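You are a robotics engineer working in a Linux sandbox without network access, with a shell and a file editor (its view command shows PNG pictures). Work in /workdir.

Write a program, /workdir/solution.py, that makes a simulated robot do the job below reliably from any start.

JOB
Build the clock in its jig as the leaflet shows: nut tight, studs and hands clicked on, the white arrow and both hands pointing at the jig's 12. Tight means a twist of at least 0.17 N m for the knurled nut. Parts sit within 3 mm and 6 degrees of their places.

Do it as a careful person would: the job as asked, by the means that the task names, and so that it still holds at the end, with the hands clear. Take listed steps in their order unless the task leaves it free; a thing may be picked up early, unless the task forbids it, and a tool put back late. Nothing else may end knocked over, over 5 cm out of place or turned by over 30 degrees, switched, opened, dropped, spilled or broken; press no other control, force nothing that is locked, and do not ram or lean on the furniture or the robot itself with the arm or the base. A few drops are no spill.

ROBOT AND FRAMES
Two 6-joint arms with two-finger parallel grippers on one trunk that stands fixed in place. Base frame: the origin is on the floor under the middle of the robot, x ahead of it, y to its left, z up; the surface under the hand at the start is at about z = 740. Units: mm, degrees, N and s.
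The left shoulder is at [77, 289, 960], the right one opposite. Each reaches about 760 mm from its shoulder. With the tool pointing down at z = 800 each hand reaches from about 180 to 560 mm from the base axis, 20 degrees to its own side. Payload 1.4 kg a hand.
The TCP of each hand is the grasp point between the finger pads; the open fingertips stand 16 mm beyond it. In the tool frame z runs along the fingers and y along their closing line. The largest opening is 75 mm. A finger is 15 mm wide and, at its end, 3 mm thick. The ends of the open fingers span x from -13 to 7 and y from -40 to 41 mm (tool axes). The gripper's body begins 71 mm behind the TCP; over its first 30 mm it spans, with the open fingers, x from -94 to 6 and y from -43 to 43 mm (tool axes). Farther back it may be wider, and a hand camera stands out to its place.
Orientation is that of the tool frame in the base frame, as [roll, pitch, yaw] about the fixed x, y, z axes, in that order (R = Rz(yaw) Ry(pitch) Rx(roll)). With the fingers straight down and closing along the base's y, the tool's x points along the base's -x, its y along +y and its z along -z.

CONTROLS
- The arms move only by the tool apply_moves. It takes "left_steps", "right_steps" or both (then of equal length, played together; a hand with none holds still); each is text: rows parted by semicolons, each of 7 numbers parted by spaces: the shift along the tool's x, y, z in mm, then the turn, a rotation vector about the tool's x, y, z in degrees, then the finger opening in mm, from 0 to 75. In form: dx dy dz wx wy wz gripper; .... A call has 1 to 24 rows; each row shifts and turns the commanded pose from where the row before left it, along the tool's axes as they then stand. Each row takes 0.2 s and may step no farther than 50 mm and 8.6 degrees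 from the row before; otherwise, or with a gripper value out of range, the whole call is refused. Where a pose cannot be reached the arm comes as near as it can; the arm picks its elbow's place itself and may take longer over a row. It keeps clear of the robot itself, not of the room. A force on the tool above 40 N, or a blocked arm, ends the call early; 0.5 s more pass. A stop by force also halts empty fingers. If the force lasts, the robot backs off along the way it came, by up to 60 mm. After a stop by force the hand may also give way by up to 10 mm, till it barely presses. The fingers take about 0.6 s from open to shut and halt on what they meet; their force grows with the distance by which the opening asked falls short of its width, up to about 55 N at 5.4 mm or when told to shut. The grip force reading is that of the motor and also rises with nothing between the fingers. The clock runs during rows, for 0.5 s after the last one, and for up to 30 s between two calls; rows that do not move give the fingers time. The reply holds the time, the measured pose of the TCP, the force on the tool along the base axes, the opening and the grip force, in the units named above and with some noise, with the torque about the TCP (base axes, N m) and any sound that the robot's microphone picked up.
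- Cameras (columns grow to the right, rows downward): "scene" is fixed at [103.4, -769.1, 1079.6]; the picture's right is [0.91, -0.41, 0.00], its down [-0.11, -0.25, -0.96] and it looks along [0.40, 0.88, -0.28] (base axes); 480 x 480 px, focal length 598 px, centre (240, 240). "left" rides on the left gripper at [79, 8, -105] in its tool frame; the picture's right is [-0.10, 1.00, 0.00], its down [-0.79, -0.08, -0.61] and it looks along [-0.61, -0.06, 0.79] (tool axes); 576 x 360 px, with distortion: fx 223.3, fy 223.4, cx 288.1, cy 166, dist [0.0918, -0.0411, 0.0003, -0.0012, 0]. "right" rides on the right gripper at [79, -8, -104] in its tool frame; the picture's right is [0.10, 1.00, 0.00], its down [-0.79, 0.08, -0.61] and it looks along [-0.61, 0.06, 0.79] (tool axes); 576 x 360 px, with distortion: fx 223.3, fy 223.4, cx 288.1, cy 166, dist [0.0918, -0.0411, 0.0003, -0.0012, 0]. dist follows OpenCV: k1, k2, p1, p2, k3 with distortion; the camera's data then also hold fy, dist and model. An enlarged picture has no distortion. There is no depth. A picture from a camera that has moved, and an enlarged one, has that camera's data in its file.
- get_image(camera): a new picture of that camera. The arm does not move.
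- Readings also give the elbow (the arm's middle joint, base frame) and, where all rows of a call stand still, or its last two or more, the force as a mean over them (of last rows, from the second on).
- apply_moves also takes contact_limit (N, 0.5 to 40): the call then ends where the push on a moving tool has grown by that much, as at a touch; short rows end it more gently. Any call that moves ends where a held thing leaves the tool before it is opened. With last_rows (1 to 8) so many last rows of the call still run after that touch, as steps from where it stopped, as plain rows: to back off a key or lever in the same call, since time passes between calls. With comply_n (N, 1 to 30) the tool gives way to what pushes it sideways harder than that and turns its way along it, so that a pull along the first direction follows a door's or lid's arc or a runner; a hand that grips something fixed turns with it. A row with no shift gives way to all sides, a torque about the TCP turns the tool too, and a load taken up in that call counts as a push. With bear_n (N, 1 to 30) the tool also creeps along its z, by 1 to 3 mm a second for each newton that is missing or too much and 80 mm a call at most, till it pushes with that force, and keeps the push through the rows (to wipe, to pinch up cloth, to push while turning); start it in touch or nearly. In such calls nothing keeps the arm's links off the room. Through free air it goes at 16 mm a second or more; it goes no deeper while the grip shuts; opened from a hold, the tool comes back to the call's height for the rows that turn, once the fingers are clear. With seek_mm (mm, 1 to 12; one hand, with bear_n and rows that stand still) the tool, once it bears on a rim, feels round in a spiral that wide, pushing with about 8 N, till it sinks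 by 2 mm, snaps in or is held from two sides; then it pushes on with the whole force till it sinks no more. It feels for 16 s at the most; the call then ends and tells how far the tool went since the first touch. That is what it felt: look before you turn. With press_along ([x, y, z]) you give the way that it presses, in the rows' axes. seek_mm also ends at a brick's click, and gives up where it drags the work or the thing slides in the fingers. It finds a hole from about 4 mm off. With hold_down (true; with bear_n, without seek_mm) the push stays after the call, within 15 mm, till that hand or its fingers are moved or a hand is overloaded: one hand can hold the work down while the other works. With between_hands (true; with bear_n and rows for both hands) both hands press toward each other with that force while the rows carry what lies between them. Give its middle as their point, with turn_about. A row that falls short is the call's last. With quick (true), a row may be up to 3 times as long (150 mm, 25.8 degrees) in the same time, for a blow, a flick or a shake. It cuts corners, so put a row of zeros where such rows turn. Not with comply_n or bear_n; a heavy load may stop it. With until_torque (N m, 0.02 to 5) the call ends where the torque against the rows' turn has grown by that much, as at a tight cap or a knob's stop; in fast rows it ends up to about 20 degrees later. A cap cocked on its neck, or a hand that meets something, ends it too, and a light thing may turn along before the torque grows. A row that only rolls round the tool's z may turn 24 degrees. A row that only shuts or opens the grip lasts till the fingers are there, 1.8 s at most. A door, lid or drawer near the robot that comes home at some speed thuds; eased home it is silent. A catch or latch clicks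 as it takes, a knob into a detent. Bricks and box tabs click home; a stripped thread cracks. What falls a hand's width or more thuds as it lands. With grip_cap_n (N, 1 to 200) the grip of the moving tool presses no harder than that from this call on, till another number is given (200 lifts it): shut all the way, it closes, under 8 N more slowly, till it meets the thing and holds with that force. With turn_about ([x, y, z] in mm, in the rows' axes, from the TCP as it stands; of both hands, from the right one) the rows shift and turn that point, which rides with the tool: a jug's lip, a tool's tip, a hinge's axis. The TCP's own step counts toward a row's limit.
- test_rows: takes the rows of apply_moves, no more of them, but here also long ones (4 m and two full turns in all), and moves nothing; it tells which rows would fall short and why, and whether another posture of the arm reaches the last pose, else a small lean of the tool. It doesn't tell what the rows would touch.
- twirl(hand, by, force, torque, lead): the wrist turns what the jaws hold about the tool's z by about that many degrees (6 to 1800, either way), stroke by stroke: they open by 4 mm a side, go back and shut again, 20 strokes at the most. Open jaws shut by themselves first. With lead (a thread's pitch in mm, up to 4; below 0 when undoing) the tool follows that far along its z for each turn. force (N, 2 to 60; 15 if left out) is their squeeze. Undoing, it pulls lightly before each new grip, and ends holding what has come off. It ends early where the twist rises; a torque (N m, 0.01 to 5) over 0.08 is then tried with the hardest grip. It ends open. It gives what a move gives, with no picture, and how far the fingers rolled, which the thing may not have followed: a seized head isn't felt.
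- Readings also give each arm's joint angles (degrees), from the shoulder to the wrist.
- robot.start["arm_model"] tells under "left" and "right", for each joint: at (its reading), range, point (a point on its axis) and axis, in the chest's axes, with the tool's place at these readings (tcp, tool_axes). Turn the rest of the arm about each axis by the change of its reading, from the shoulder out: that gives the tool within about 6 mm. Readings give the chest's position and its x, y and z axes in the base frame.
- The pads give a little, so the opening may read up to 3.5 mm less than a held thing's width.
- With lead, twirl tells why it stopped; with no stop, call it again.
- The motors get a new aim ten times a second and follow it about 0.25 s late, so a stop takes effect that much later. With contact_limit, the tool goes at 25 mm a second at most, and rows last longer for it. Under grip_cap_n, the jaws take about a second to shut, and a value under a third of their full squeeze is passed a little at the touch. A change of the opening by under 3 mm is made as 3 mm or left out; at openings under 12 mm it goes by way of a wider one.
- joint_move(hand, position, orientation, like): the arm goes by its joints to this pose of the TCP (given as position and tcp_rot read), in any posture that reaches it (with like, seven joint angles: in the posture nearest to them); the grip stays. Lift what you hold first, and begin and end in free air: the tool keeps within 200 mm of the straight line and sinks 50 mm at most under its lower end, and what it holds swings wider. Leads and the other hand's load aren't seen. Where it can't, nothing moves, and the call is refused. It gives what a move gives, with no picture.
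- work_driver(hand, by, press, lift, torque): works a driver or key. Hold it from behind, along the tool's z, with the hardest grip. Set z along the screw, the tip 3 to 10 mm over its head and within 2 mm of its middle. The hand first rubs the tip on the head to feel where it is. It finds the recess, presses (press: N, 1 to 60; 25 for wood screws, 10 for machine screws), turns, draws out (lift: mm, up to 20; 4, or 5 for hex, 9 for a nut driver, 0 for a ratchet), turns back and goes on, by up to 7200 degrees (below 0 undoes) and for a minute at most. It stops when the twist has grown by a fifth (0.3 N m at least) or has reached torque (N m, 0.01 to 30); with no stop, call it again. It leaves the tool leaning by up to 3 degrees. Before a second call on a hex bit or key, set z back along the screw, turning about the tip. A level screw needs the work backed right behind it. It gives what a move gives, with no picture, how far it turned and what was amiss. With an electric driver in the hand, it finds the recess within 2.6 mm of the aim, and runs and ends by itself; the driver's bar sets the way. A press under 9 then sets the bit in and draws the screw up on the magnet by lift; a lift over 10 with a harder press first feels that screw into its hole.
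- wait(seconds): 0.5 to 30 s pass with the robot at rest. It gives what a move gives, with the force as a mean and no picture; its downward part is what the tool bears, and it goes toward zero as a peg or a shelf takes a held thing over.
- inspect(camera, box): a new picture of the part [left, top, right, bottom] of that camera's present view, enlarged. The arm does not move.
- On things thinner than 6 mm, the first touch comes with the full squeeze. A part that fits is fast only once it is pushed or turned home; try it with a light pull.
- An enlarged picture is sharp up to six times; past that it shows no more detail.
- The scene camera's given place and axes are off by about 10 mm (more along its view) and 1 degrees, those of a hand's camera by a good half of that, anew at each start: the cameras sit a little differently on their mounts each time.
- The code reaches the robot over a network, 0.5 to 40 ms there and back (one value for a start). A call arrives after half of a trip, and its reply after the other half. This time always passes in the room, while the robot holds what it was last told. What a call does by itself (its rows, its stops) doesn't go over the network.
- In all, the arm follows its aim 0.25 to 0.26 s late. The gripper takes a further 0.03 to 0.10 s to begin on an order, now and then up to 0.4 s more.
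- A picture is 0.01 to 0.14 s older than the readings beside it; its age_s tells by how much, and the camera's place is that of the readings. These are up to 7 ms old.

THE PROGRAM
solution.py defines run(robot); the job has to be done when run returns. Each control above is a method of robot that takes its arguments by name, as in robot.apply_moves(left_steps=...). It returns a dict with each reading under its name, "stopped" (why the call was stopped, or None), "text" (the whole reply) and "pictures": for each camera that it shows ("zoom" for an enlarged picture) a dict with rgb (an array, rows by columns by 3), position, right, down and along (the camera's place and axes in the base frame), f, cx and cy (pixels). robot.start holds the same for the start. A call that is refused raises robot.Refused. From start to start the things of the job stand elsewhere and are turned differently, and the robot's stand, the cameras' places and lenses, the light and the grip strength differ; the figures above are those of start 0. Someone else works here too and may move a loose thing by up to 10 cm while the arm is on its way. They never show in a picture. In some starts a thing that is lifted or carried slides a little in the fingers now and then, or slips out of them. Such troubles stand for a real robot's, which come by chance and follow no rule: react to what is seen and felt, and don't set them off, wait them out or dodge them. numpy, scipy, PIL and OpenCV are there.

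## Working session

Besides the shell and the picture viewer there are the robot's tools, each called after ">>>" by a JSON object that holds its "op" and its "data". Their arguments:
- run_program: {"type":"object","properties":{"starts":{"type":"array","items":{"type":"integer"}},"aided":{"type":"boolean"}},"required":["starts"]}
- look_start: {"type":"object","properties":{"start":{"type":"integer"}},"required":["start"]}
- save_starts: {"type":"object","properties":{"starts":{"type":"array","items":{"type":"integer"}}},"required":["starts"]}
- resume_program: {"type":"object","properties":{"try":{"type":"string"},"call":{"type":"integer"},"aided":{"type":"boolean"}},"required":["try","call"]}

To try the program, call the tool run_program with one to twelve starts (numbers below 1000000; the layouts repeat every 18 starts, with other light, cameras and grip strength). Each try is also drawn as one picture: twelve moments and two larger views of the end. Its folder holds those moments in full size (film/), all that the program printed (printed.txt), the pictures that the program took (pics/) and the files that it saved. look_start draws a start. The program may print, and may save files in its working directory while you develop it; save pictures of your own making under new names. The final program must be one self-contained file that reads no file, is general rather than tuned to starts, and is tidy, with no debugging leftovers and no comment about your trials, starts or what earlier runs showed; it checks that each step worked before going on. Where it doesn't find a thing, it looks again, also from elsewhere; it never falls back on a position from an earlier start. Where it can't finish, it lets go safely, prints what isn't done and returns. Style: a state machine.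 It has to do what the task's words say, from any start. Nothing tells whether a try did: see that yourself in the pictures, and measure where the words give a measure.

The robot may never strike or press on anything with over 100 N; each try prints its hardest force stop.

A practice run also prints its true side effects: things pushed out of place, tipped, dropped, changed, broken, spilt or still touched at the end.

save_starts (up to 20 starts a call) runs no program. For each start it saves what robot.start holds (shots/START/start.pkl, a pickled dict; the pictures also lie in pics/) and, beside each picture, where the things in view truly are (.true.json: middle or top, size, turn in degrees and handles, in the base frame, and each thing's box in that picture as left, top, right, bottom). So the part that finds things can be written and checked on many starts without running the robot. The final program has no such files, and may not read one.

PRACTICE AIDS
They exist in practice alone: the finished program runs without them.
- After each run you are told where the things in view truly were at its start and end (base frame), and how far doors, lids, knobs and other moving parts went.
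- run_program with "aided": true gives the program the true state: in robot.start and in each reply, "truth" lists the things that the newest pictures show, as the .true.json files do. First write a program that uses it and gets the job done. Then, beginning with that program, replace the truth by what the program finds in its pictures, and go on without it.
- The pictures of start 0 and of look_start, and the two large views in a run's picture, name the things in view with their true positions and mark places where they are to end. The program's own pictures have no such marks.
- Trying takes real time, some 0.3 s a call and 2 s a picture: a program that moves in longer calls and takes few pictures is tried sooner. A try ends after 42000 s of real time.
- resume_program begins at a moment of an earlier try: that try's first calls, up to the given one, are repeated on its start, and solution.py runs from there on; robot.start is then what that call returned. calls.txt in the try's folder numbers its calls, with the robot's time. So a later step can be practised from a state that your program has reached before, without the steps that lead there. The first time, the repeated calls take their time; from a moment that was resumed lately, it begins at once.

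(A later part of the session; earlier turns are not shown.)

```bash
cd /workdir && cat src/geo.py src/solid.py src/models.py
```

```text
"""Builds the poured clock in its jig with two soft arms and their hand cameras.

Lengths are in mm, angles in degrees, forces in N. A pose is a 4 x 4 matrix in the base frame.
"""
import collections
import functools
import itertools
import math

import cv2
import numpy as np
from scipy.spatial import ConvexHull
from scipy.spatial.transform import Rotation


class Trouble(Exception):
    """A step did not work; the state machine looks again and retries it."""


# ---------------------------------------------------------------- geometry

UP = np.array([0.0, 0.0, 1.0])
SAME = np.eye(4)


def shift(x=0.0, y=0.0, z=0.0):
    pose = SAME.copy()
    pose[:3, 3] = x, y, z
    return pose


def _turn(angle, i, j):
    pose = SAME.copy()
    pose[i, i] = pose[j, j] = math.cos(math.radians(angle))
    pose[j, i] = math.sin(math.radians(angle))
    pose[i, j] = -pose[j, i]
    return pose


def rx(angle):
    return _turn(angle, 1, 2)


def ry(angle):
    return _turn(angle, 2, 0)


def rz(angle):
    return _turn(angle, 0, 1)


def inverse(pose):
    out = SAME.copy()
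    out[:3, :3] = pose[:3, :3].T
    out[:3, 3] = -pose[:3, 3] @ pose[:3, :3]
    return out


def apply(pose, points):
    return np.asarray(points, float) @ pose[:3, :3].T + pose[:3, 3]


def from_step(step):
    """The pose that shifts by step[:3] and turns by the rotation vector step[3:]."""
    pose = shift(*step[:3])
    pose[:3, :3] = cv2.Rodrigues(np.radians(np.asarray(step[3:], float)))[0]
    return pose


def to_step(pose):
    return np.r_[pose[:3, 3], np.degrees(cv2.Rodrigues(pose[:3, :3])[0][:, 0])]


def unit(vectors):
    vectors = np.asarray(vectors, float)
    return vectors / (np.linalg.norm(vectors, axis=-1, keepdims=True) + 1e-12)


def wrap(angle, period=360.0):
    return (angle + period / 2) % period - period / 2


def bearing(vector):
    return np.degrees(np.arctan2(vector[1], vector[0]))


def yaw_of(pose):
    return bearing(pose[:, 0])


def lean_of(pose):
    return np.degrees(np.arccos(np.clip(pose[2, 2], -1, 1)))


def at(pose):
    return pose[:3, 3].copy()


def apart(a, b):
    """Level distance between two points."""
    return np.hypot(a[0] - b[0], a[1] - b[1])


def raised(pose, height):
    return shift(z=height) @ pose


# ---------------------------------------------------------------- shapes

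def circle(radius, z, x=0.0, y=0.0, corners=40):
    angles = np.linspace(0, 2 * np.pi, corners, endpoint=False)
    return np.c_[x + radius * np.cos(angles), y + radius * np.sin(angles), np.full(corners, z)]


def polygon(corners, z):
    return np.c_[np.array(corners, float), np.full(len(corners), z)]


class Solid:
    """A convex body between two matching loops of corners, both counter-clockwise."""

    def __init__(self, lower, upper, smooth=False):
        self.lower, self.upper, self.smooth = lower, upper, smooth
        self.corners = np.vstack([lower, upper])
        self.planes = np.unique(ConvexHull(self.corners).equations.round(6), axis=0)

    def edges(self):
        """Each edge as: its ends, the normals of its two faces, whether it shows only in outline."""
        ahead = np.roll(self.lower, -1, axis=0), np.roll(self.upper, -1, axis=0)
        sides = unit(np.cross(ahead[0] - self.lower, self.upper - self.lower))
        for i, side in enumerate(sides):
            yield self.lower[i], ahead[0][i], side, -UP, False
            yield self.upper[i], ahead[1][i], side, UP, False
            yield self.lower[i], self.upper[i], side, sides[i - 1], self.smooth

    def hides(self, points, eye):
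        start = points @ self.planes[:, :3].T + self.planes[:, 3] + 0.02
        slope = (eye - points) @ self.planes[:, :3].T
        cut = -start / np.where(slope == 0, 1e-9, slope)
        enters = np.where(slope < 0, cut, 0).max(axis=1)
        return enters < np.where(slope >= 0, cut, 1).min(axis=1)

    def distance(self, points):
        """A lower bound of each point's distance; below zero inside."""
        return (points @ self.planes[:, :3].T + self.planes[:, 3]).max(axis=1)


def cylinder(radius, foot, top, x=0.0, y=0.0, corners=40):
    return Solid(circle(radius, foot, x, y, corners), circle(radius, top, x, y, corners), True)


def prism(corners, foot, top):
    return Solid(polygon(corners, foot), polygon(corners, top))


def oblong(x0, x1, y0, y1):
    (x0, x1), (y0, y1) = sorted((x0, x1)), sorted((y0, y1))
    return [(x0, y0), (x1, y0), (x1, y1), (x0, y1)]


def block(x0, x1, y0, y1, foot, top):
    return prism(oblong(x0, x1, y0, y1), foot, top)


class Shape:
    """Solids and marks on them (the loops of holes and print), sampled along their edges."""

    def __init__(self, solids, marks=(), spacing=1.0):
        self.solids = solids
        self.corners = np.vstack([solid.corners for solid in solids] + list(marks))
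        self.middle = (self.corners.min(axis=0) + self.corners.max(axis=0)) / 2
        self.radius = np.linalg.norm(self.corners - self.middle, axis=1).max()
        edges = [edge for solid in solids for edge in solid.edges()]
        for loop in marks:
            edges += [(a, b, UP, -UP, False) for a, b in zip(loop, np.roll(loop, -1, axis=0))]
        samples = []
        for a, b, first, second, smooth in edges:
            count = max(1, round(np.linalg.norm(b - a) / spacing))
            samples += [[*(a + (b - a) * (i + 0.5) / count), *unit(b - a), *first, *second, smooth]
                        for i in range(count)]
        self.samples = np.array(samples)
        cloud = np.vstack([self.corners, self.samples[:, :3]])
        self.cloud = cloud[np.unique(np.round(cloud / 3), axis=0, return_index=True)[1]]

    def outline(self, eye):
        """The edge points that show from the eye, and their directions."""
        points, along, first, second, smooth = np.split(self.samples, [3, 6, 9, 12], axis=1)
        faces = [(normal * (eye - points)).sum(axis=1) > 0 for normal in (first, second)]
        shows = (faces[0] != faces[1]) | (faces[0] & (smooth[:, 0] == 0))
        points, along = points[shows], along[shows]
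        shows = ~self.hides(points, eye)
        return points[shows], along[shows]

    def hides(self, points, eye):
        hidden = np.zeros(len(points), bool)
        for solid in self.solids:
            hidden |= solid.hides(points, eye)
        return hidden

    def distance(self, points):
        return np.min([solid.distance(points) for solid in self.solids], axis=0)


# ---------------------------------------------------------------- the things of the job
# Each shape stands on z = 0; its x axis points at its 12, where it has one.

TABLE = 740.0
BOTH = (1, -1)

BOARD_TOP, RACK_TOP = 9.0, 17.0
RACK_HOLES = [shift(x, y, RACK_TOP) for x in (-44, 0, 44) for y in (-66, -22, 22, 66)]
TRAY = Shape(
    [block(-72, 228, -161.7, 98, 0, BOARD_TOP), block(-60, 60, -84, 84, BOARD_TOP, RACK_TOP)]
    + [block(x - 20, x + 20, -128, -116, BOARD_TOP, RACK_TOP) for x in (-27, 38)]
    + [block(x - half, x + half, y - 11.5, y + 11.5, BOARD_TOP, RACK_TOP)
       for x, y, half in ((104, -77, 11), (104, -129.5, 11), (138.3, -77, 3.5), (143.6, -129.5, 3.5))],
    [apply(hole, circle(2.9, 0, corners=12)) for hole in RACK_HOLES], spacing=5)

PLATE_TOP, NEST_TOP, POST_TOP = 20.0, 29.0, 40.0
JIG = Shape(
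    [block(-110, 130, -100, 100, 0, PLATE_TOP), block(107.5, 129.5, -14, 14, PLATE_TOP, 47),
     block(-37, -29, -37, 37, PLATE_TOP, NEST_TOP)]
    + [block(29, 37, 11.5 * b, 37 * b, PLATE_TOP, NEST_TOP) for b in BOTH]
    + [block(16.5 * a, 29 * a, 29 * b, 37 * b, PLATE_TOP, NEST_TOP) for a in BOTH for b in BOTH]
    + [cylinder(9, PLATE_TOP, POST_TOP, 60.8 * a, 60.8 * b, 20) for a in BOTH for b in BOTH],
    spacing=4)

STAND_TOP, FACE_TOP = 39.0, 6.0
FACE_HOLES = [rz(-30 * hour) @ shift(84, 0, FACE_TOP) for hour in range(12)]
ARROW = polygon([(55, -9), (73.5, 0), (55, 9)], FACE_TOP)
FACE = Shape(
    [cylinder(100, 0, FACE_TOP, corners=96)],
    [ARROW, circle(4.35, FACE_TOP, corners=20), circle(7, FACE_TOP, corners=24)]
    + [apply(hole, circle(r, 0, corners=12)) for hole in FACE_HOLES for r in (2.75, 4.3)], spacing=4)

LEAFLET = Shape(
    [Solid(polygon(oblong(0, 150, -210, 210), 0), polygon(oblong(146, 150, -210, 210), 263))],
    [apply(shift(-0.5) @ ry(29), [(0, y, z) for y, z in oblong(*panel)])
     for panel in ((-101, 0, 10, 274), (101, 202, 10, 274), (-202, 202, 98, 186))], spacing=10)

CASE_TOP, THREAD_TOP, PIPE_TOP, PIN_TOP = 16.0, 39.0, 47.7, 56.0
SHAFT = [cylinder(4, CASE_TOP, THREAD_TOP), cylinder(2.75, THREAD_TOP, PIPE_TOP, corners=24),
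         cylinder(1.55, PIPE_TOP, PIN_TOP, corners=16)]
MOVEMENT = Shape([block(-27.6, 27.6, -27.6, 27.6, 0.4, CASE_TOP - 0.4), block(28, 44, -8.5, 8.5, 1, 2)] + SHAFT)


def ring(radius, bore, height, *more):
    return Shape([cylinder(radius, 0, height, corners=48), *more], [circle(bore, height, corners=32)], 0.8)


def stud(radius):
    return Shape([cylinder(radius, 0, 9.4), cylinder(2.4, 0.4 - PEG, 0, corners=20)], spacing=0.8)


def clock_hand(bore, length, waist):
    blade = [(5, -4), (0.6 * length, -waist), (length, 0), (0.6 * length, waist), (5, 4)]
    return ring(7.5, bore, 8, prism(blade, 0, 2.5))


PEG = 5.4
GASKET, WASHER, NUT = ring(14, 4.35, 4), ring(12, 4.3, 2), ring(10.7, 4.3, 10)
QUARTER_STUD, HOUR_STUD = stud(8), stud(6)
HOUR_HAND, MINUTE_HAND = clock_hand(2.95, 50, 6.5), clock_hand(1.8, 72.5, 4.5)

PLATFORM = Shape([block(-150, 160, -440, 440, 800, 860)])

# A finger's sections in the tool frame: z, least x, and the inner and outer side from its pad.
FINGER = [(16, -4, 0, 2.9), (4.6, -13.7, 0, 4.9), (-11.5, -29.5, 0.9, 7.7), (-32, -58, 0.5, 16.2),
          (-46, -95, 1, 27), (-71, -95, 1, 30)]
HOUSING = [block(-94, 6, -43, 43, -101, -71), cylinder(34, -200, -101, -44, corners=12),
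           block(72, 104, -24, 24, -132, -100)]
WRIST = Shape([block(-90, 30, -30, 30, 43, 105), block(-32, 32, -45, 45, -32, 43)], spacing=15)
OPEN = 75.0
OPEN_FINGERS = Shape([], [np.array([(7, side * (OPEN / 2 + outer), z) for z, _, _, outer in FINGER[3::-1]]
                                   + [(7, side * OPEN / 2, 16)]
                                   + [(x, side * (OPEN / 2 + inner), z) for z, x, inner, _ in FINGER[:4]])
                          for side in BOTH])


@functools.lru_cache(maxsize=None)
def gripper(gap):
    solids = []
    for side in BOTH:
        loops = [polygon(oblong(x, 7, side * (gap / 2 + inner), side * (gap / 2 + outer)), z)
                 for z, x, inner, outer in FINGER]
        solids += [Solid(lower, upper) for upper, lower in zip(loops, loops[1:])]
    return Shape(solids + HOUSING, spacing=8)
```

```bash
cd /workdir && cat src/arm.py src/calib.py
```

```text
# ---------------------------------------------------------------- arms

JOINT_RANGE = np.array([[-140, -80, 20, -86, -86, -116], [140, 112, 170, 86, 86, 116]], float)
STIFFNESS = np.radians([80, 80, 80, 15, 10, 10])            # N m for each degree off the aim
FRICTION = np.array([0.3, 1.1, 0.8, 0.75, 0.5, 0.5])        # degrees by which a joint trails its aim
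DITHER = np.array([0.9, 2.4, 2.2, 2.6, 2.0, 1.8])           # a swing that frees each joint
FLEX = np.array([0, 0.04, 0.08, 0.3, 0.6, 0])               # degrees of sag for each N m
PLAY = np.array([0, 0, 0, 0.12, 0.07, 0])
TOOL = shift(44, 0, 166.3)
# How far a reading may be off: joint offsets, the camera's mount, the shift and lean of the foot.
ERROR_SPREAD = np.array([1, 1, 1, 3, 3, 3, 5, 5, 5, 0.6, 0.6, 0.6, 8, 8, 8, 0.6, 1])


def links(joints):
    """The frames of the six joints and of the tool, from the arm's foot."""
    a, b, c, d, e, f = joints
    steps = [rz(a), shift(20) @ ry(b), shift(z=264) @ ry(c), shift(-60, 0, 245) @ ry(d),
             shift(z=74) @ rx(e), rz(f), TOOL]
    return np.array(list(itertools.accumulate(steps, np.matmul)))


def joint_axes(frames):
    return frames[range(6), :3, [2, 1, 1, 1, 0, 2]]


def joints_for(tool):
    """The joints that bring the tool to this pose, or as near as the stretched arm gets."""
    wrist = apply(tool, -at(TOOL))
    swing = bearing(wrist)
    turned = rz(-swing) @ tool
    pitch = np.degrees(np.arctan2(turned[0, 2], turned[2, 2])) % 360
    rest = ry(-pitch) @ turned
    ahead = np.hypot(*wrist[:2]) - 20 - 74 * np.sin(np.radians(pitch))
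    above = wrist[2] - 74 * np.cos(np.radians(pitch))
    upper, fore = 264, np.hypot(60, 245)
    bend = np.arccos(np.clip((ahead ** 2 + above ** 2 - upper ** 2 - fore ** 2) / (2 * upper * fore), -1, 1))
    shoulder = bearing([above, ahead]) - bearing([upper + fore * np.cos(bend), fore * np.sin(bend)])
    elbow = np.degrees(bend) + bearing([245, 60])
    return np.array([swing, shoulder, elbow, pitch - shoulder - elbow,
                     bearing([rest[2, 2], -rest[1, 2]]), bearing([rest[0, 0], -rest[0, 1]])])


def sag(joints):
    """How far the arm's own weight bends each joint beyond its motor."""
    frames = links(joints)
    places = frames[:, :3, 3]
    masses = np.array([0, 1.4, 1.0, 0.45, 1.1, 0])[:, None]
    middles = (places[:-1] + places[1:]) / 2
    middles[3:5] = places[3:5] + [[50], [70]] * frames[3:5, :3, 2]
    beyond = np.cumsum(np.c_[masses * middles, masses][::-1], axis=0)[::-1]
    levers, axes = beyond[:, :3] - beyond[:, 3:] * places[:6], joint_axes(frames)
    torques = 9.81e-3 * (levers[:, 0] * axes[:, 1] - levers[:, 1] * axes[:, 0])
    return FLEX * torques + PLAY * np.tanh(torques / 0.05)


def room(joints):
    """Degrees left to the nearest end of a joint."""
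    return min((joints - JOINT_RANGE[0]).min(), (JOINT_RANGE[1] - joints).min())


class Arm:
    """One arm: its readings, the aim of its motors, and the errors found in its readings."""

    def __init__(self, robot, side):
        self.robot, self.side = robot, side
        self.outward = 1 if side == 'left' else -1
        self.foot = shift(60, 300 * self.outward, 960)
        self.errors = np.zeros(len(ERROR_SPREAD))
        self.take(robot.start)
        self.aim, self.opening, self.bias, self.gain = self.joints, OPEN, np.zeros(6), 0.7
        self.lens = robot.start['pictures'][side]
        self.mount = inverse(self.as_read(self.joints)) @ camera_pose(self.lens)

    def take(self, reply):
        pose = shift(*reply[self.side + '_position'])
        pose[:3, :3] = Rotation.from_euler('xyz', reply[self.side + '_tcp_rot'], degrees=True).as_matrix()
        self.joints = joints_for(inverse(self.foot) @ pose)
        self.gap = reply[self.side + '_finger_gap']
        self.force = np.array(reply.get(self.side + '_mean force', reply[self.side + '_wrist_force']))
        self.torque = np.array(reply[self.side + '_wrist_torque'])
        self.text = reply.get('text', '')

    def as_read(self, joints):
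        return self.foot @ links(joints)[-1]

    def true_foot(self):
        return self.foot @ from_step([*self.errors[12:], 0])

    def true_mount(self):
        return self.mount @ from_step(self.errors[6:12])

    def pose(self, joints=None):
        """Where the tool truly is at these readings."""
        joints = self.joints if joints is None else joints
        return self.true_foot() @ links(joints + self.errors[:6] + sag(joints))[-1]

    def camera(self, joints=None):
        return self.pose(joints) @ self.true_mount()

    def solve(self, pose, rough=False):
        """The readings at which the tool truly has this pose."""
        joints = joints_for(inverse(self.true_foot()) @ pose) - self.errors[:6]
        return joints if rough else joints - sag(joints)

    def look(self, point=None, width=None, masked=True):
        """A picture of about that many mm round the point; without a point, the whole view."""
        size = np.array(self.lens['rgb'].shape[1::-1], float)
        middle = half = size / 2
        if point is not None:
            local = apply(inverse(self.camera()), point)
            flat = local[:2] / max(local[2], 10)
            square = min(flat @ flat, 1.5)
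            flat *= 1 + self.lens['dist'][0] * square + self.lens['dist'][1] * square ** 2
            half = size / 2 * np.clip(self.lens['f'] * width / max(local[2], 10) / size[1], 1 / 6, 1)
            middle = np.clip(self.lens['f'] * flat + [self.lens['cx'], self.lens['cy']], half, size - half)
        box = [round(float(edge)) for edge in (*(middle - half), *(middle + half))]
        picture = self.robot.inspect(camera=self.side, box=box)['pictures']['zoom']
        self.joints = joints_for(inverse(self.foot) @ camera_pose(picture) @ inverse(self.mount))
        view = View(self, picture)
        if masked:
            view.cover(gripper(round(self.gap)), view.tool, 2 + view.focal / 300)
        return view

    def rows(self, path):
        """The rows that take the aim through these joints."""
        rows, start = [], self.aim
        for end in path:
            for count in itertools.count(1 + int(np.abs(end - start).max() / 8)):
                poses = [self.as_read(joints) for joints in np.linspace(start, end, count + 1)]
                steps = np.array([to_step(inverse(a) @ b) for a, b in zip(poses, poses[1:])])
                if (np.linalg.norm(steps.reshape(-1, 2, 3), axis=2) < [40, 8]).all():
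                    break
            rows += [' '.join(f'{value:.4f}' for value in (*step, self.opening)) for step in steps]
            start = end
        return rows

    def send(self, path, **options):
        path = np.clip(path, JOINT_RANGE[0] - 1.5, JOINT_RANGE[1] + 1.5)
        rows = self.rows(path)
        for first in range(0, len(rows), 24):
            steps = {self.side + '_steps': '; '.join(rows[first:first + 24])}
            reply = self.robot.apply_moves(**steps, **options)
            self.take(reply)
            if reply['stopped'] or 'out of reach' in self.text:
                self.anchor()
                raise Trouble(f"the {self.side} arm was stopped: {reply['stopped'] or 'out of reach'}")
        self.aim = np.array(path[-1])

    def anchor(self):
        """Sets the aim of the motors to where the arm is, so that it is known again."""
        self.aim = self.joints
        pose = self.as_read(self.aim)
        angles = Rotation.from_matrix(pose[:3, :3]).as_euler('xyz', degrees=True)
        try:
            self.take(self.robot.joint_move(hand=self.side, position=at(pose).tolist(), orientation=angles.tolist()))
        except self.robot.Refused:
            pass

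    def jacobian(self, joints):
        """The shift of the fingertips for each degree of each joint."""
        frames = links(joints + self.errors[:6])
        return np.radians(np.cross(joint_axes(frames), apply(frames[-1], [0, 0, 16]) - frames[:6, :3, 3]))

    def lean(self, joints, force):
        """How far the aim must lie beyond the joints for the fingertips to push with this force."""
        return np.degrees(self.jacobian(joints)) @ force / 1000 / STIFFNESS

    def swing(self, joints):
        """A swing of all joints beyond their friction that hardly moves the fingertips."""
        signs = np.array([(1, *rest) for rest in itertools.product(BOTH, repeat=5)])
        shifts = signs * (DITHER - FRICTION) @ self.jacobian(joints)
        return DITHER * signs[np.linalg.norm(shifts, axis=1).argmin()]

    def set_opening(self, opening, **options):
        self.opening = float(np.clip(opening, 0, OPEN))
        self.send([self.aim] * 3, **options)

    def travel(self, pose, floor):
        """Goes to the pose; on the way no part of the gripper is below the floor."""
        goal = self.solve(pose)
        corners = gripper(OPEN).corners
        path = []
        for joints in np.linspace(self.aim, goal, 2 + int(np.abs(goal - self.aim).max() / 6)):
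            between = self.pose(joints)
            short = floor - apply(between, corners)[:, 2].min()
            path.append(self.solve(raised(between, short)) if short > 0 else joints)
        self.send(path + [goal, goal])
        self.anchor()
        self.bias, self.gain = np.zeros(6), 0.7

    def learn(self, pose):
        """Takes a share of this miss into the bias; the share shrinks as the misses average out."""
        self.bias = self.bias + self.gain * np.clip(self.solve(pose) - self.joints, -2.5, 2.5)
        self.gain = max(0.3, self.gain / (1 + self.gain))

    def settle(self, pose, force=(0, 0, 0), swings=9):
        """Goes straight to a near pose in fading swings, which leave each joint amid its friction."""
        start, goal = self.aim, self.solve(pose) + self.bias
        swing = self.swing(goal)
        goal = goal + self.lean(goal, force)
        lead = int(np.linalg.norm(to_step(inverse(self.as_read(start)) @ self.as_read(goal))) / 6)
        self.send([start + (goal - start) * min(1, (i + lead + 1) / (lead + 1))
                   + swing * (-1) ** i * min(1, 1 - i / swings) for i in range(-lead, swings + 1)])

    def stir(self, pose, down, side, turns=3):
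        """Pushes down at the pose while a fading push goes round and round it."""
        goal = self.solve(pose) + self.bias
        swing, count = self.swing(goal), 7 * turns
        self.send([goal + self.lean(goal, apply(rz(360 / 7 * i), [side * (1 - (i / count) ** 2), 0, -down]))
                   + 0.6 * swing * (-1) ** i * (i < count) for i in range(count + 1)])


# ---------------------------------------------------------------- calibration

Sighting = collections.namedtuple('Sighting', 'arm joints name seen weight')


def pointing(heading, tilt):
    """The tool's axes: fingers down, then swung by the tilt toward the heading; the camera behind."""
    return rz(heading) @ ry(180 - tilt)


class Calibration:
    """Finds the errors of both arms, and the places of the landmarks, from pictures of them."""

    def __init__(self, arms):
        self.arms, self.places, self.sightings = arms, {}, []

    def add(self, view, name, match):
        """A sighting of a landmark, or of the fingers if it has no name."""
        lever = np.eye(6)
        lever[:3, 3:] = np.radians(np.cross(np.eye(3), at(match.pose) - at(view.eye))).T
        wobble = np.diag(np.square([0.3] * 3 + [0.1] * 3)) * (1 if name else 0.01)
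        doubt = np.linalg.inv(match.information + 1e-4 * np.eye(6)) + lever @ wobble @ lever.T
        weight = np.linalg.cholesky(np.linalg.inv(doubt)).T @ np.kron(np.eye(2), match.pose[:3, :3])
        self.sightings.append(Sighting(view.arm, view.joints, name, inverse(view.eye) @ match.pose, weight))

    def misfit(self, sighting):
        arm = sighting.arm
        place = inverse(arm.pose(sighting.joints)) @ self.places[sighting.name] if sighting.name else np.eye(4)
        return sighting.weight @ to_step(inverse(arm.true_mount() @ sighting.seen) @ place)

    def solve(self):
        places, split = dict(self.places), len(self.arms) * len(ERROR_SPREAD)

        def residuals(values):
            for arm, errors in zip(self.arms, np.split(values[:split], len(self.arms))):
                arm.errors = errors.copy()
            for name, (x, y, yaw) in zip(places, values[split:].reshape(-1, 3)):
                self.places[name] = places[name] @ shift(x, y) @ rz(yaw)
            return np.concatenate([arm.errors / ERROR_SPREAD for arm in self.arms]
                                  + [self.misfit(sighting) for sighting in self.sightings])

        values = np.concatenate([arm.errors for arm in self.arms] + [np.zeros(3 * len(places))])
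        now = residuals(values)
        rates = np.array([residuals(values + step) - now for step in 0.01 * np.eye(len(values))]).T / 0.01
        trust = np.ones(len(now))
        for _ in range(8):
            values = values - np.linalg.lstsq(rates * trust[:, None], now * trust, rcond=None)[0]
            now = residuals(values)
            trust[split:] = np.repeat((1 + np.square(now[split:]).reshape(-1, 6).sum(axis=1) / 30) ** -0.5, 6)

    def agreeing(self, arm):
        return sum(s.arm is arm and np.linalg.norm(self.misfit(s)) < 9 for s in self.sightings)
```

```bash
cd /workdir && cat src/vision.py src/cell.py
```

```text
# ---------------------------------------------------------------- pictures

def camera_pose(picture):
    pose = shift(*picture['position'])
    axes = np.c_[picture['right'], picture['down'], picture['along']]
    pose[:3, :3] = Rotation.from_matrix(axes).as_matrix()
    return pose


class View:
    """An enlarged picture of a hand camera, with the place that it was taken from."""

    BINS = 8

    def __init__(self, arm, picture):
        self.arm, self.joints = arm, arm.joints
        self.eye, self.tool = arm.camera(), arm.pose()
        self.focal, self.centre = picture['f'], np.array([picture['cx'], picture['cy']]) - 0.5
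        lab = cv2.cvtColor(picture['rgb'].astype(np.float32) / 255, cv2.COLOR_RGB2Lab)
        self.lab = cv2.GaussianBlur(lab, (0, 0), 0.9)
        self.size = np.array(lab.shape[1::-1])
        steps = self.lab[::4, 2::4] - self.lab[::4, :-2:4]
        self.grain = 1.0 + 1.5 * np.median(np.linalg.norm(steps, axis=2))
        self.clear = np.pad(np.ones(self.size[::-1] - 6, np.uint8), 3)

    def cover(self, shape, pose, margin):
        """Marks the pixels that this shape hides."""
        for solid in shape.solids:
            corners = apply(pose, solid.corners)
            if self.depth(corners).min() > 15:
                hull = cv2.convexHull(self.project(corners).round().astype(np.int32))
                cv2.fillConvexPoly(self.clear, hull, 0)
                cv2.polylines(self.clear, [hull], True, 0, 2 * round(margin) + 1)

    def depth(self, points):
        return (points - at(self.eye)) @ self.eye[:3, 2]

    def scale(self, point):
        """Pixels for each mm at this point."""
        return self.focal / max(self.depth(point), 10)

    def project(self, points):
        local = (points - at(self.eye)) @ self.eye[:3, :3]
        return local[..., :2] / np.maximum(local[..., 2:], 1) * self.focal + self.centre

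    def ground(self, pixels, height):
        """Where the rays of these pixels meet the level plane at this height."""
        flat = (np.asarray(pixels, float) - self.centre) / self.focal
        rays = flat @ self.eye[:3, :2].T + self.eye[:3, 2]
        return at(self.eye) + rays * (height - self.eye[2, 3]) / np.minimum(rays[..., 2:], -1e-3)

    def index(self, pixels):
        whole = np.clip(np.round(pixels), 0, self.size - 1).astype(int)
        return whole[..., 1], whole[..., 0]

    def shows(self, points):
        return self.clear[self.index(self.project(points))] > 0

    def contour(self, points, along):
        """The pixels of these edge points, and the edges' normals in the picture."""
        pixels = self.project(points)
        return pixels, unit(self.project(points + 0.1 * along) - pixels)[..., ::-1] * [1, -1]

    def outline(self, shape, pose):
        points, along = shape.outline(apply(inverse(pose), at(self.eye)))
        return apply(pose, points), along @ pose[:3, :3].T

    def nearest_edges(self, pixels, normals, reach):
        """How far along each normal the likeliest edge lies, and how plain it is (0 to 1)."""
        offsets = np.arange(-round(reach) - 1, round(reach) + 1.1, 0.5)
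        spots = (pixels[:, None] + offsets[:, None] * normals[:, None]).astype(np.float32)
        colours = cv2.remap(self.lab, spots[..., 0], spots[..., 1], cv2.INTER_CUBIC,
                            borderMode=cv2.BORDER_REPLICATE)
        slope = np.linalg.norm(colours[:, 2:] - colours[:, :-2], axis=2)
        before, here, after, offsets = slope[:, :-2], slope[:, 1:-1], slope[:, 2:], offsets[2:-2]
        peaks = (here >= before) & (here > after) & (self.clear[self.index(spots[:, 2:-2])] > 0)
        merit = peaks * here / (here + 2 * self.grain) * np.exp(-(offsets / reach) ** 2)
        best = np.arange(len(pixels)), merit.argmax(axis=1)
        before, here, after = before[best], here[best], after[best]
        fine = 0.25 * np.clip((before - after) / (before - 2 * here + after - 1e-9), -1, 1)
        return offsets[best[1]] + fine, peaks[best] * here ** 2 / (here ** 2 + self.grain ** 2)

    def edge_maps(self, slack):
        """For each direction of the normal: how plain an edge lies within slack pixels."""
        dx, dy = (cv2.Sobel(self.lab, -1, *order, scale=1 / 8) for order in ((1, 0), (0, 1)))
        xx, xy, yy = (np.einsum('ijk,ijk->ij', a, b) for a, b in ((dx, dx), (dx, dy), (dy, dy)))
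        power = xx + yy + 1e-6
        plain = self.clear * power / (power + np.float32(1.5 * self.grain) ** 2)
        width = 2 * round(slack) + 1
        maps = []
        for angle in np.arange(self.BINS, dtype=np.float32) * np.pi / self.BINS:
            c, s = np.cos(angle), np.sin(angle)
            share = (c * c * xx + 2 * c * s * xy + s * s * yy) / power
            spread = cv2.dilate(plain * np.maximum(4 * share - 3, 0), np.ones((width, width)))
            maps.append(cv2.blur(spread, (width, width)))
        return np.where(self.clear > 0, maps, 0.3)


Match = collections.namedtuple('Match', 'score pose seen information')


def scan(view, guesses, radius, step, keep=3, axes=np.eye(3)):
    """Slides each (shape, pose) over a disc; returns the few that lie best on the picture's edges."""
    line = np.arange(-round(radius / step), round(radius / step) + 1) * step
    shifts = np.array([(x, y) for x in line for y in line if np.hypot(x, y) <= radius + step / 2])
    shifts = shifts @ axes[:3, :2].T
    maps = view.edge_maps(0.6 * step * view.scale(at(guesses[0][1])))
    found = []
    for shape, pose in guesses:
        points, along = view.outline(shape, pose)
        some = np.linspace(0, len(points) - 1, min(len(points), 90)).astype(int)
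        pixels, normals = view.contour(points[some] + shifts[:, None], along[some])
        bins = np.round(np.arctan2(normals[..., 1], normals[..., 0]) * view.BINS / np.pi).astype(int)
        scores = maps[(bins % view.BINS, *view.index(pixels))].mean(axis=1)
        for _ in range(keep):
            best = scores.argmax()
            found.append((scores[best], shape, shift(*shifts[best]) @ pose))
            scores = scores * (np.linalg.norm(shifts - shifts[best], axis=1) > 2.5 * step)
    return [entry[1:] for entry in sorted(found, key=lambda entry: -entry[0])[:keep]]


def fit(views, shape, guess, spread, reaches=(6, 4, 3, 2, 2), axes=np.eye(4)):
    """Draws the shape's outline onto the edges in the views.

    spread: how far the guess may be off, as shifts along and turns about the given axes.
    """
    frame = axes.copy()
    frame[:3, 3] = at(guess)
    seat, step, prior = inverse(frame) @ guess, np.zeros(6), np.diag(1 / np.square(spread))
    outlines = [shape.outline(apply(inverse(guess), at(view.eye))) for view in views]
    for reach in reaches:
        pose = frame @ from_step(step) @ seat
        information, pull, support = np.zeros((6, 6)), -prior @ step, []
        for view, (points, along) in zip(views, outlines):
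            points = apply(pose, points)
            shown = view.shows(points)
            if not shown.any():
                continue
            points = points[shown]
            pixels, normals = view.contour(points, along[shown] @ pose[:3, :3].T)
            offsets, plain = view.nearest_edges(pixels, normals, reach)
            inward = -((pixels - view.centre) * normals).sum(axis=1)
            rates = np.c_[view.focal * normals, inward] @ view.eye[:3, :3].T / view.depth(points)[:, None]
            turns = np.radians(np.cross(points - at(pose), rates))
            rates = np.c_[rates @ frame[:3, :3], turns @ frame[:3, :3]]
            weights = plain / (1 + (2.5 * offsets / reach) ** 2) ** 2 / reach ** 2
            information += rates.T @ (rates * weights[:, None])
            pull += rates.T @ (offsets * weights)
            support += list(plain * np.exp(-(offsets / 1.5) ** 2))
        step += np.linalg.solve(information + prior, pull)
    seen = len(support) / max(1, sum(len(points) for points, _ in outlines))
    return Match(sum(support) / (len(support) + 3), frame @ from_step(step) @ seat, seen, information)


def best_of(matches):
    return max(matches, key=lambda match: match.score * min(1.0, 0.4 + match.seen))


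# ---------------------------------------------------------------- the table and what stands on it

CARRY = TABLE + 95          # above everything that stands on the table

Landmark = collections.namedtuple('Landmark', 'shape height yaws usual')
LANDMARKS = {
    'tray': Landmark(TRAY, 0, range(-28, 29, 4), (400, -100)),
    'jig': Landmark(JIG, 0, range(0, 360, 6), (500, 190)),
    'face': Landmark(FACE, STAND_TOP, range(0, 30, 5), (460, 510)),
    'leaflet': Landmark(LEAFLET, 0, range(-24, 25, 3), (700, 200)),
}


class Cell:
    """Both arms, and where everything was last seen."""

    def __init__(self, robot):
        self.left, self.right = self.arms = [Arm(robot, side) for side in ('left', 'right')]
        self.calibration = Calibration(self.arms)
        self.places, self.parts = {}, []

    def things(self, but=()):
        return ([(LANDMARKS[name].shape, pose) for name, pose in self.places.items() if name not in but]
                + [(part.shape, part.pose) for part in self.parts if part not in but])

    def clearance(self, shape, pose, but=()):
        """The least distance between this shape and anything else."""
        points = apply(pose, shape.cloud)
        least = points[:, 2].min() - TABLE
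        for thing, place in self.things(but):
            local = apply(inverse(place), points)
            local = local[np.linalg.norm(local - thing.middle, axis=1) < thing.radius + 30]
            if len(local):
                inside = shape.distance(apply(inverse(pose) @ place, thing.cloud)).min()
                least = min(least, min(inside, thing.distance(local).min()) - 15 * (thing is LEAFLET))
        return least

    def free(self, arm, pose, gap, margin, but=()):
        """Whether the arm reaches the pose with that much room round the gripper."""
        if room(arm.solve(pose, rough=True)) < 0:
            return False
        joints = arm.solve(pose)
        own = PLATFORM.distance(apply(arm.as_read(joints), gripper(round(gap)).cloud)).min()
        wrist = links(joints)[3]
        return (room(joints) >= 0 and min(own, PLATFORM.distance(apply(arm.foot @ wrist, WRIST.cloud)).min()) > 9
                and self.clearance(gripper(round(gap)), pose, but) >= margin
                and self.clearance(WRIST, arm.true_foot() @ links(joints + arm.errors[:6])[3]) >= 12)

    def park(self, arm):
        rest = shift(230, 470 * arm.outward, 990) @ pointing(45 * arm.outward, 0)
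        if np.linalg.norm(at(arm.pose()) - at(rest)) > 60:
            arm.travel(rest, CARRY + 40)

    def go(self, arm, pose, floor=CARRY):
        """Takes this arm to the pose, once the other one is out of its way."""
        self.park(self.right if arm is self.left else self.left)
        arm.travel(pose, floor)

    def vantage(self, arm, point, distance, turn=0, tilt=0, roll=0):
        """Takes the arm to where its camera faces the point, as nearly as it can from the given side."""
        straight = bearing(point - at(arm.foot))
        changes = itertools.product(range(-120, 121, 15), range(-30, 51, 5), range(0, 241, 40))
        for more_turn, more_tilt, farther in sorted(changes, key=lambda c: abs(c[0]) / 2 + abs(c[1]) + c[2] / 4):
            axes = pointing(straight + turn + more_turn, tilt + more_tilt) @ rx(roll)
            pose = shift(*point) @ axes @ shift(*(np.array([0.4, 0, -0.92]) * (distance + farther) - at(arm.mount)))
            if pose[2, 3] > CARRY + 10 and self.free(arm, pose, OPEN, 20):
                return self.go(arm, pose)
        raise Trouble(f'the {arm.side} camera has no view of {np.round(point)}')

    def sight_fingers(self, arm):
        for x, y in ((330, 330), (380, 150), (300, 430)):
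            self.go(arm, shift(x, y * arm.outward, CARRY + 60) @ pointing(0, 0))
            view = arm.look(apply(arm.pose(), [7, 0, 0]), 85, masked=False)
            guesses = [(OPEN_FINGERS, shift(*view.eye[:3, 2] * depth) @ view.tool) for depth in range(-21, 22, 3)]
            match = best_of(fit([view], *guess, ERROR_SPREAD[6:12], (10, 7, 5, 3, 2, 2))
                            for guess in scan(view, guesses, 20, 1, axes=view.eye))
            if match.score > 0.62:
                self.calibration.add(view, None, match)
                return self.calibration.solve()
        raise Trouble(f'the {arm.side} camera does not make out its fingers')

    def discover(self, arm, name):
        """Looks over the table, from one place after another, till the landmark shows."""
        shape, height, yaws, usual = LANDMARKS[name]
        for x, y, turn in ((0, 0, 0), (-60, -130, 20), (-60, 130, -20), (90, 0, 50), (0, -300, 0), (0, 300, 0)):
            spot = shift(usual[0] + x, usual[1] + y, TABLE + height)
            self.vantage(arm, at(spot), 430, turn, 20 * (shape is LEAFLET))
            view = arm.look()
            spread = [20, 20, 3, 0.5, 0.5, 5] if shape is LEAFLET else [20, 20, 15, 4, 4, 5]
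            match = best_of(fit([view], *guess, spread, (10, 8, 6, 5, 4, 3, 2, 2))
                            for guess in scan(view, [(shape, spot @ rz(yaw)) for yaw in yaws], 200, 8, 10))
            view = arm.look(apply(match.pose, shape.middle), 2.1 * shape.radius)
            match = best_of(fit([view], shape, match.pose @ rz(yaw), spread, (12, 10, 8, 6, 4, 3, 2, 2))
                            for yaw in range(0, 360, 90 if shape is JIG else 360))
            if match.score > 0.55 and match.seen > 0.6:
                self.places[name] = shift(*at(match.pose)[:2], TABLE + height) @ rz(yaw_of(match.pose))
                if shape is not LEAFLET:
                    self.calibration.places[name] = self.places[name]
                    self.adopt(view, name, match)
                return
        raise Trouble(f'the {name} is nowhere to be seen')

    def adopt(self, view, name, match):
        self.calibration.add(view, name, match)
        self.calibration.solve()
        self.places.update(self.calibration.places)

    def sight(self, arm, name, *side):
        """One more picture of a landmark, to calibrate the arm by."""
        shape, place = LANDMARKS[name].shape, self.places[name]
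        middle = apply(place, shape.middle / 2)
        self.vantage(arm, middle, *side)
        view = arm.look(middle, 250)
        guesses = scan(view, [(shape, place @ rz(yaw)) for yaw in (-4, -2, 0, 2, 4)], 45, 3) + [(shape, place)]
        match = best_of(fit([view], *guess, [10, 10, 10, 3, 3, 3], (12, 10, 8, 6, 4, 3, 2, 2)) for guess in guesses)
        if match.score > 0.55 and match.seen > 0.5:
            self.adopt(view, name, match)

    def survey(self):
        """Finds the landmarks and calibrates both arms on them."""
        left, right = self.arms
        self.calibration = Calibration(self.arms)
        for arm in self.arms:
            arm.anchor()
        self.sight_fingers(left)
        self.discover(left, 'jig')
        self.sight(left, 'jig', 330, 40, 10)
        self.discover(left, 'face')
        self.discover(left, 'leaflet')
        for side in ((230, 80, 0, 10), (280, -30, -15, -10), (220, -70, 25, 0)):
            self.sight(left, 'face', *side)
        for side in ((230, -90, 5, 10), (220, -20, 30, -10), (300, 10, -15, 0), (230, 90, 15, 0)):
            self.sight(left, 'jig', *side)
        self.discover(left, 'tray')
        for side in ((240, 60, 10, 0), (240, -50, 20, 0)):
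            self.sight(left, 'tray', *side)
        self.sight_fingers(right)
        self.discover(right, 'tray')
        for side in ((300, 50, 10, 0), (230, 100, 5, 10), (260, 20, -20, -10), (220, -30, 25, 0), (230, -95, 10, 0)):
            self.sight(right, 'tray', *side)
        for side in ((260, -40, 20, 0), (260, 40, 20, 0)):
            self.sight(right, 'jig', *side)
        for arm in self.arms:
            if self.calibration.agreeing(arm) < 6:
                raise Trouble(f'the pictures of the {arm.side} camera do not agree')
```

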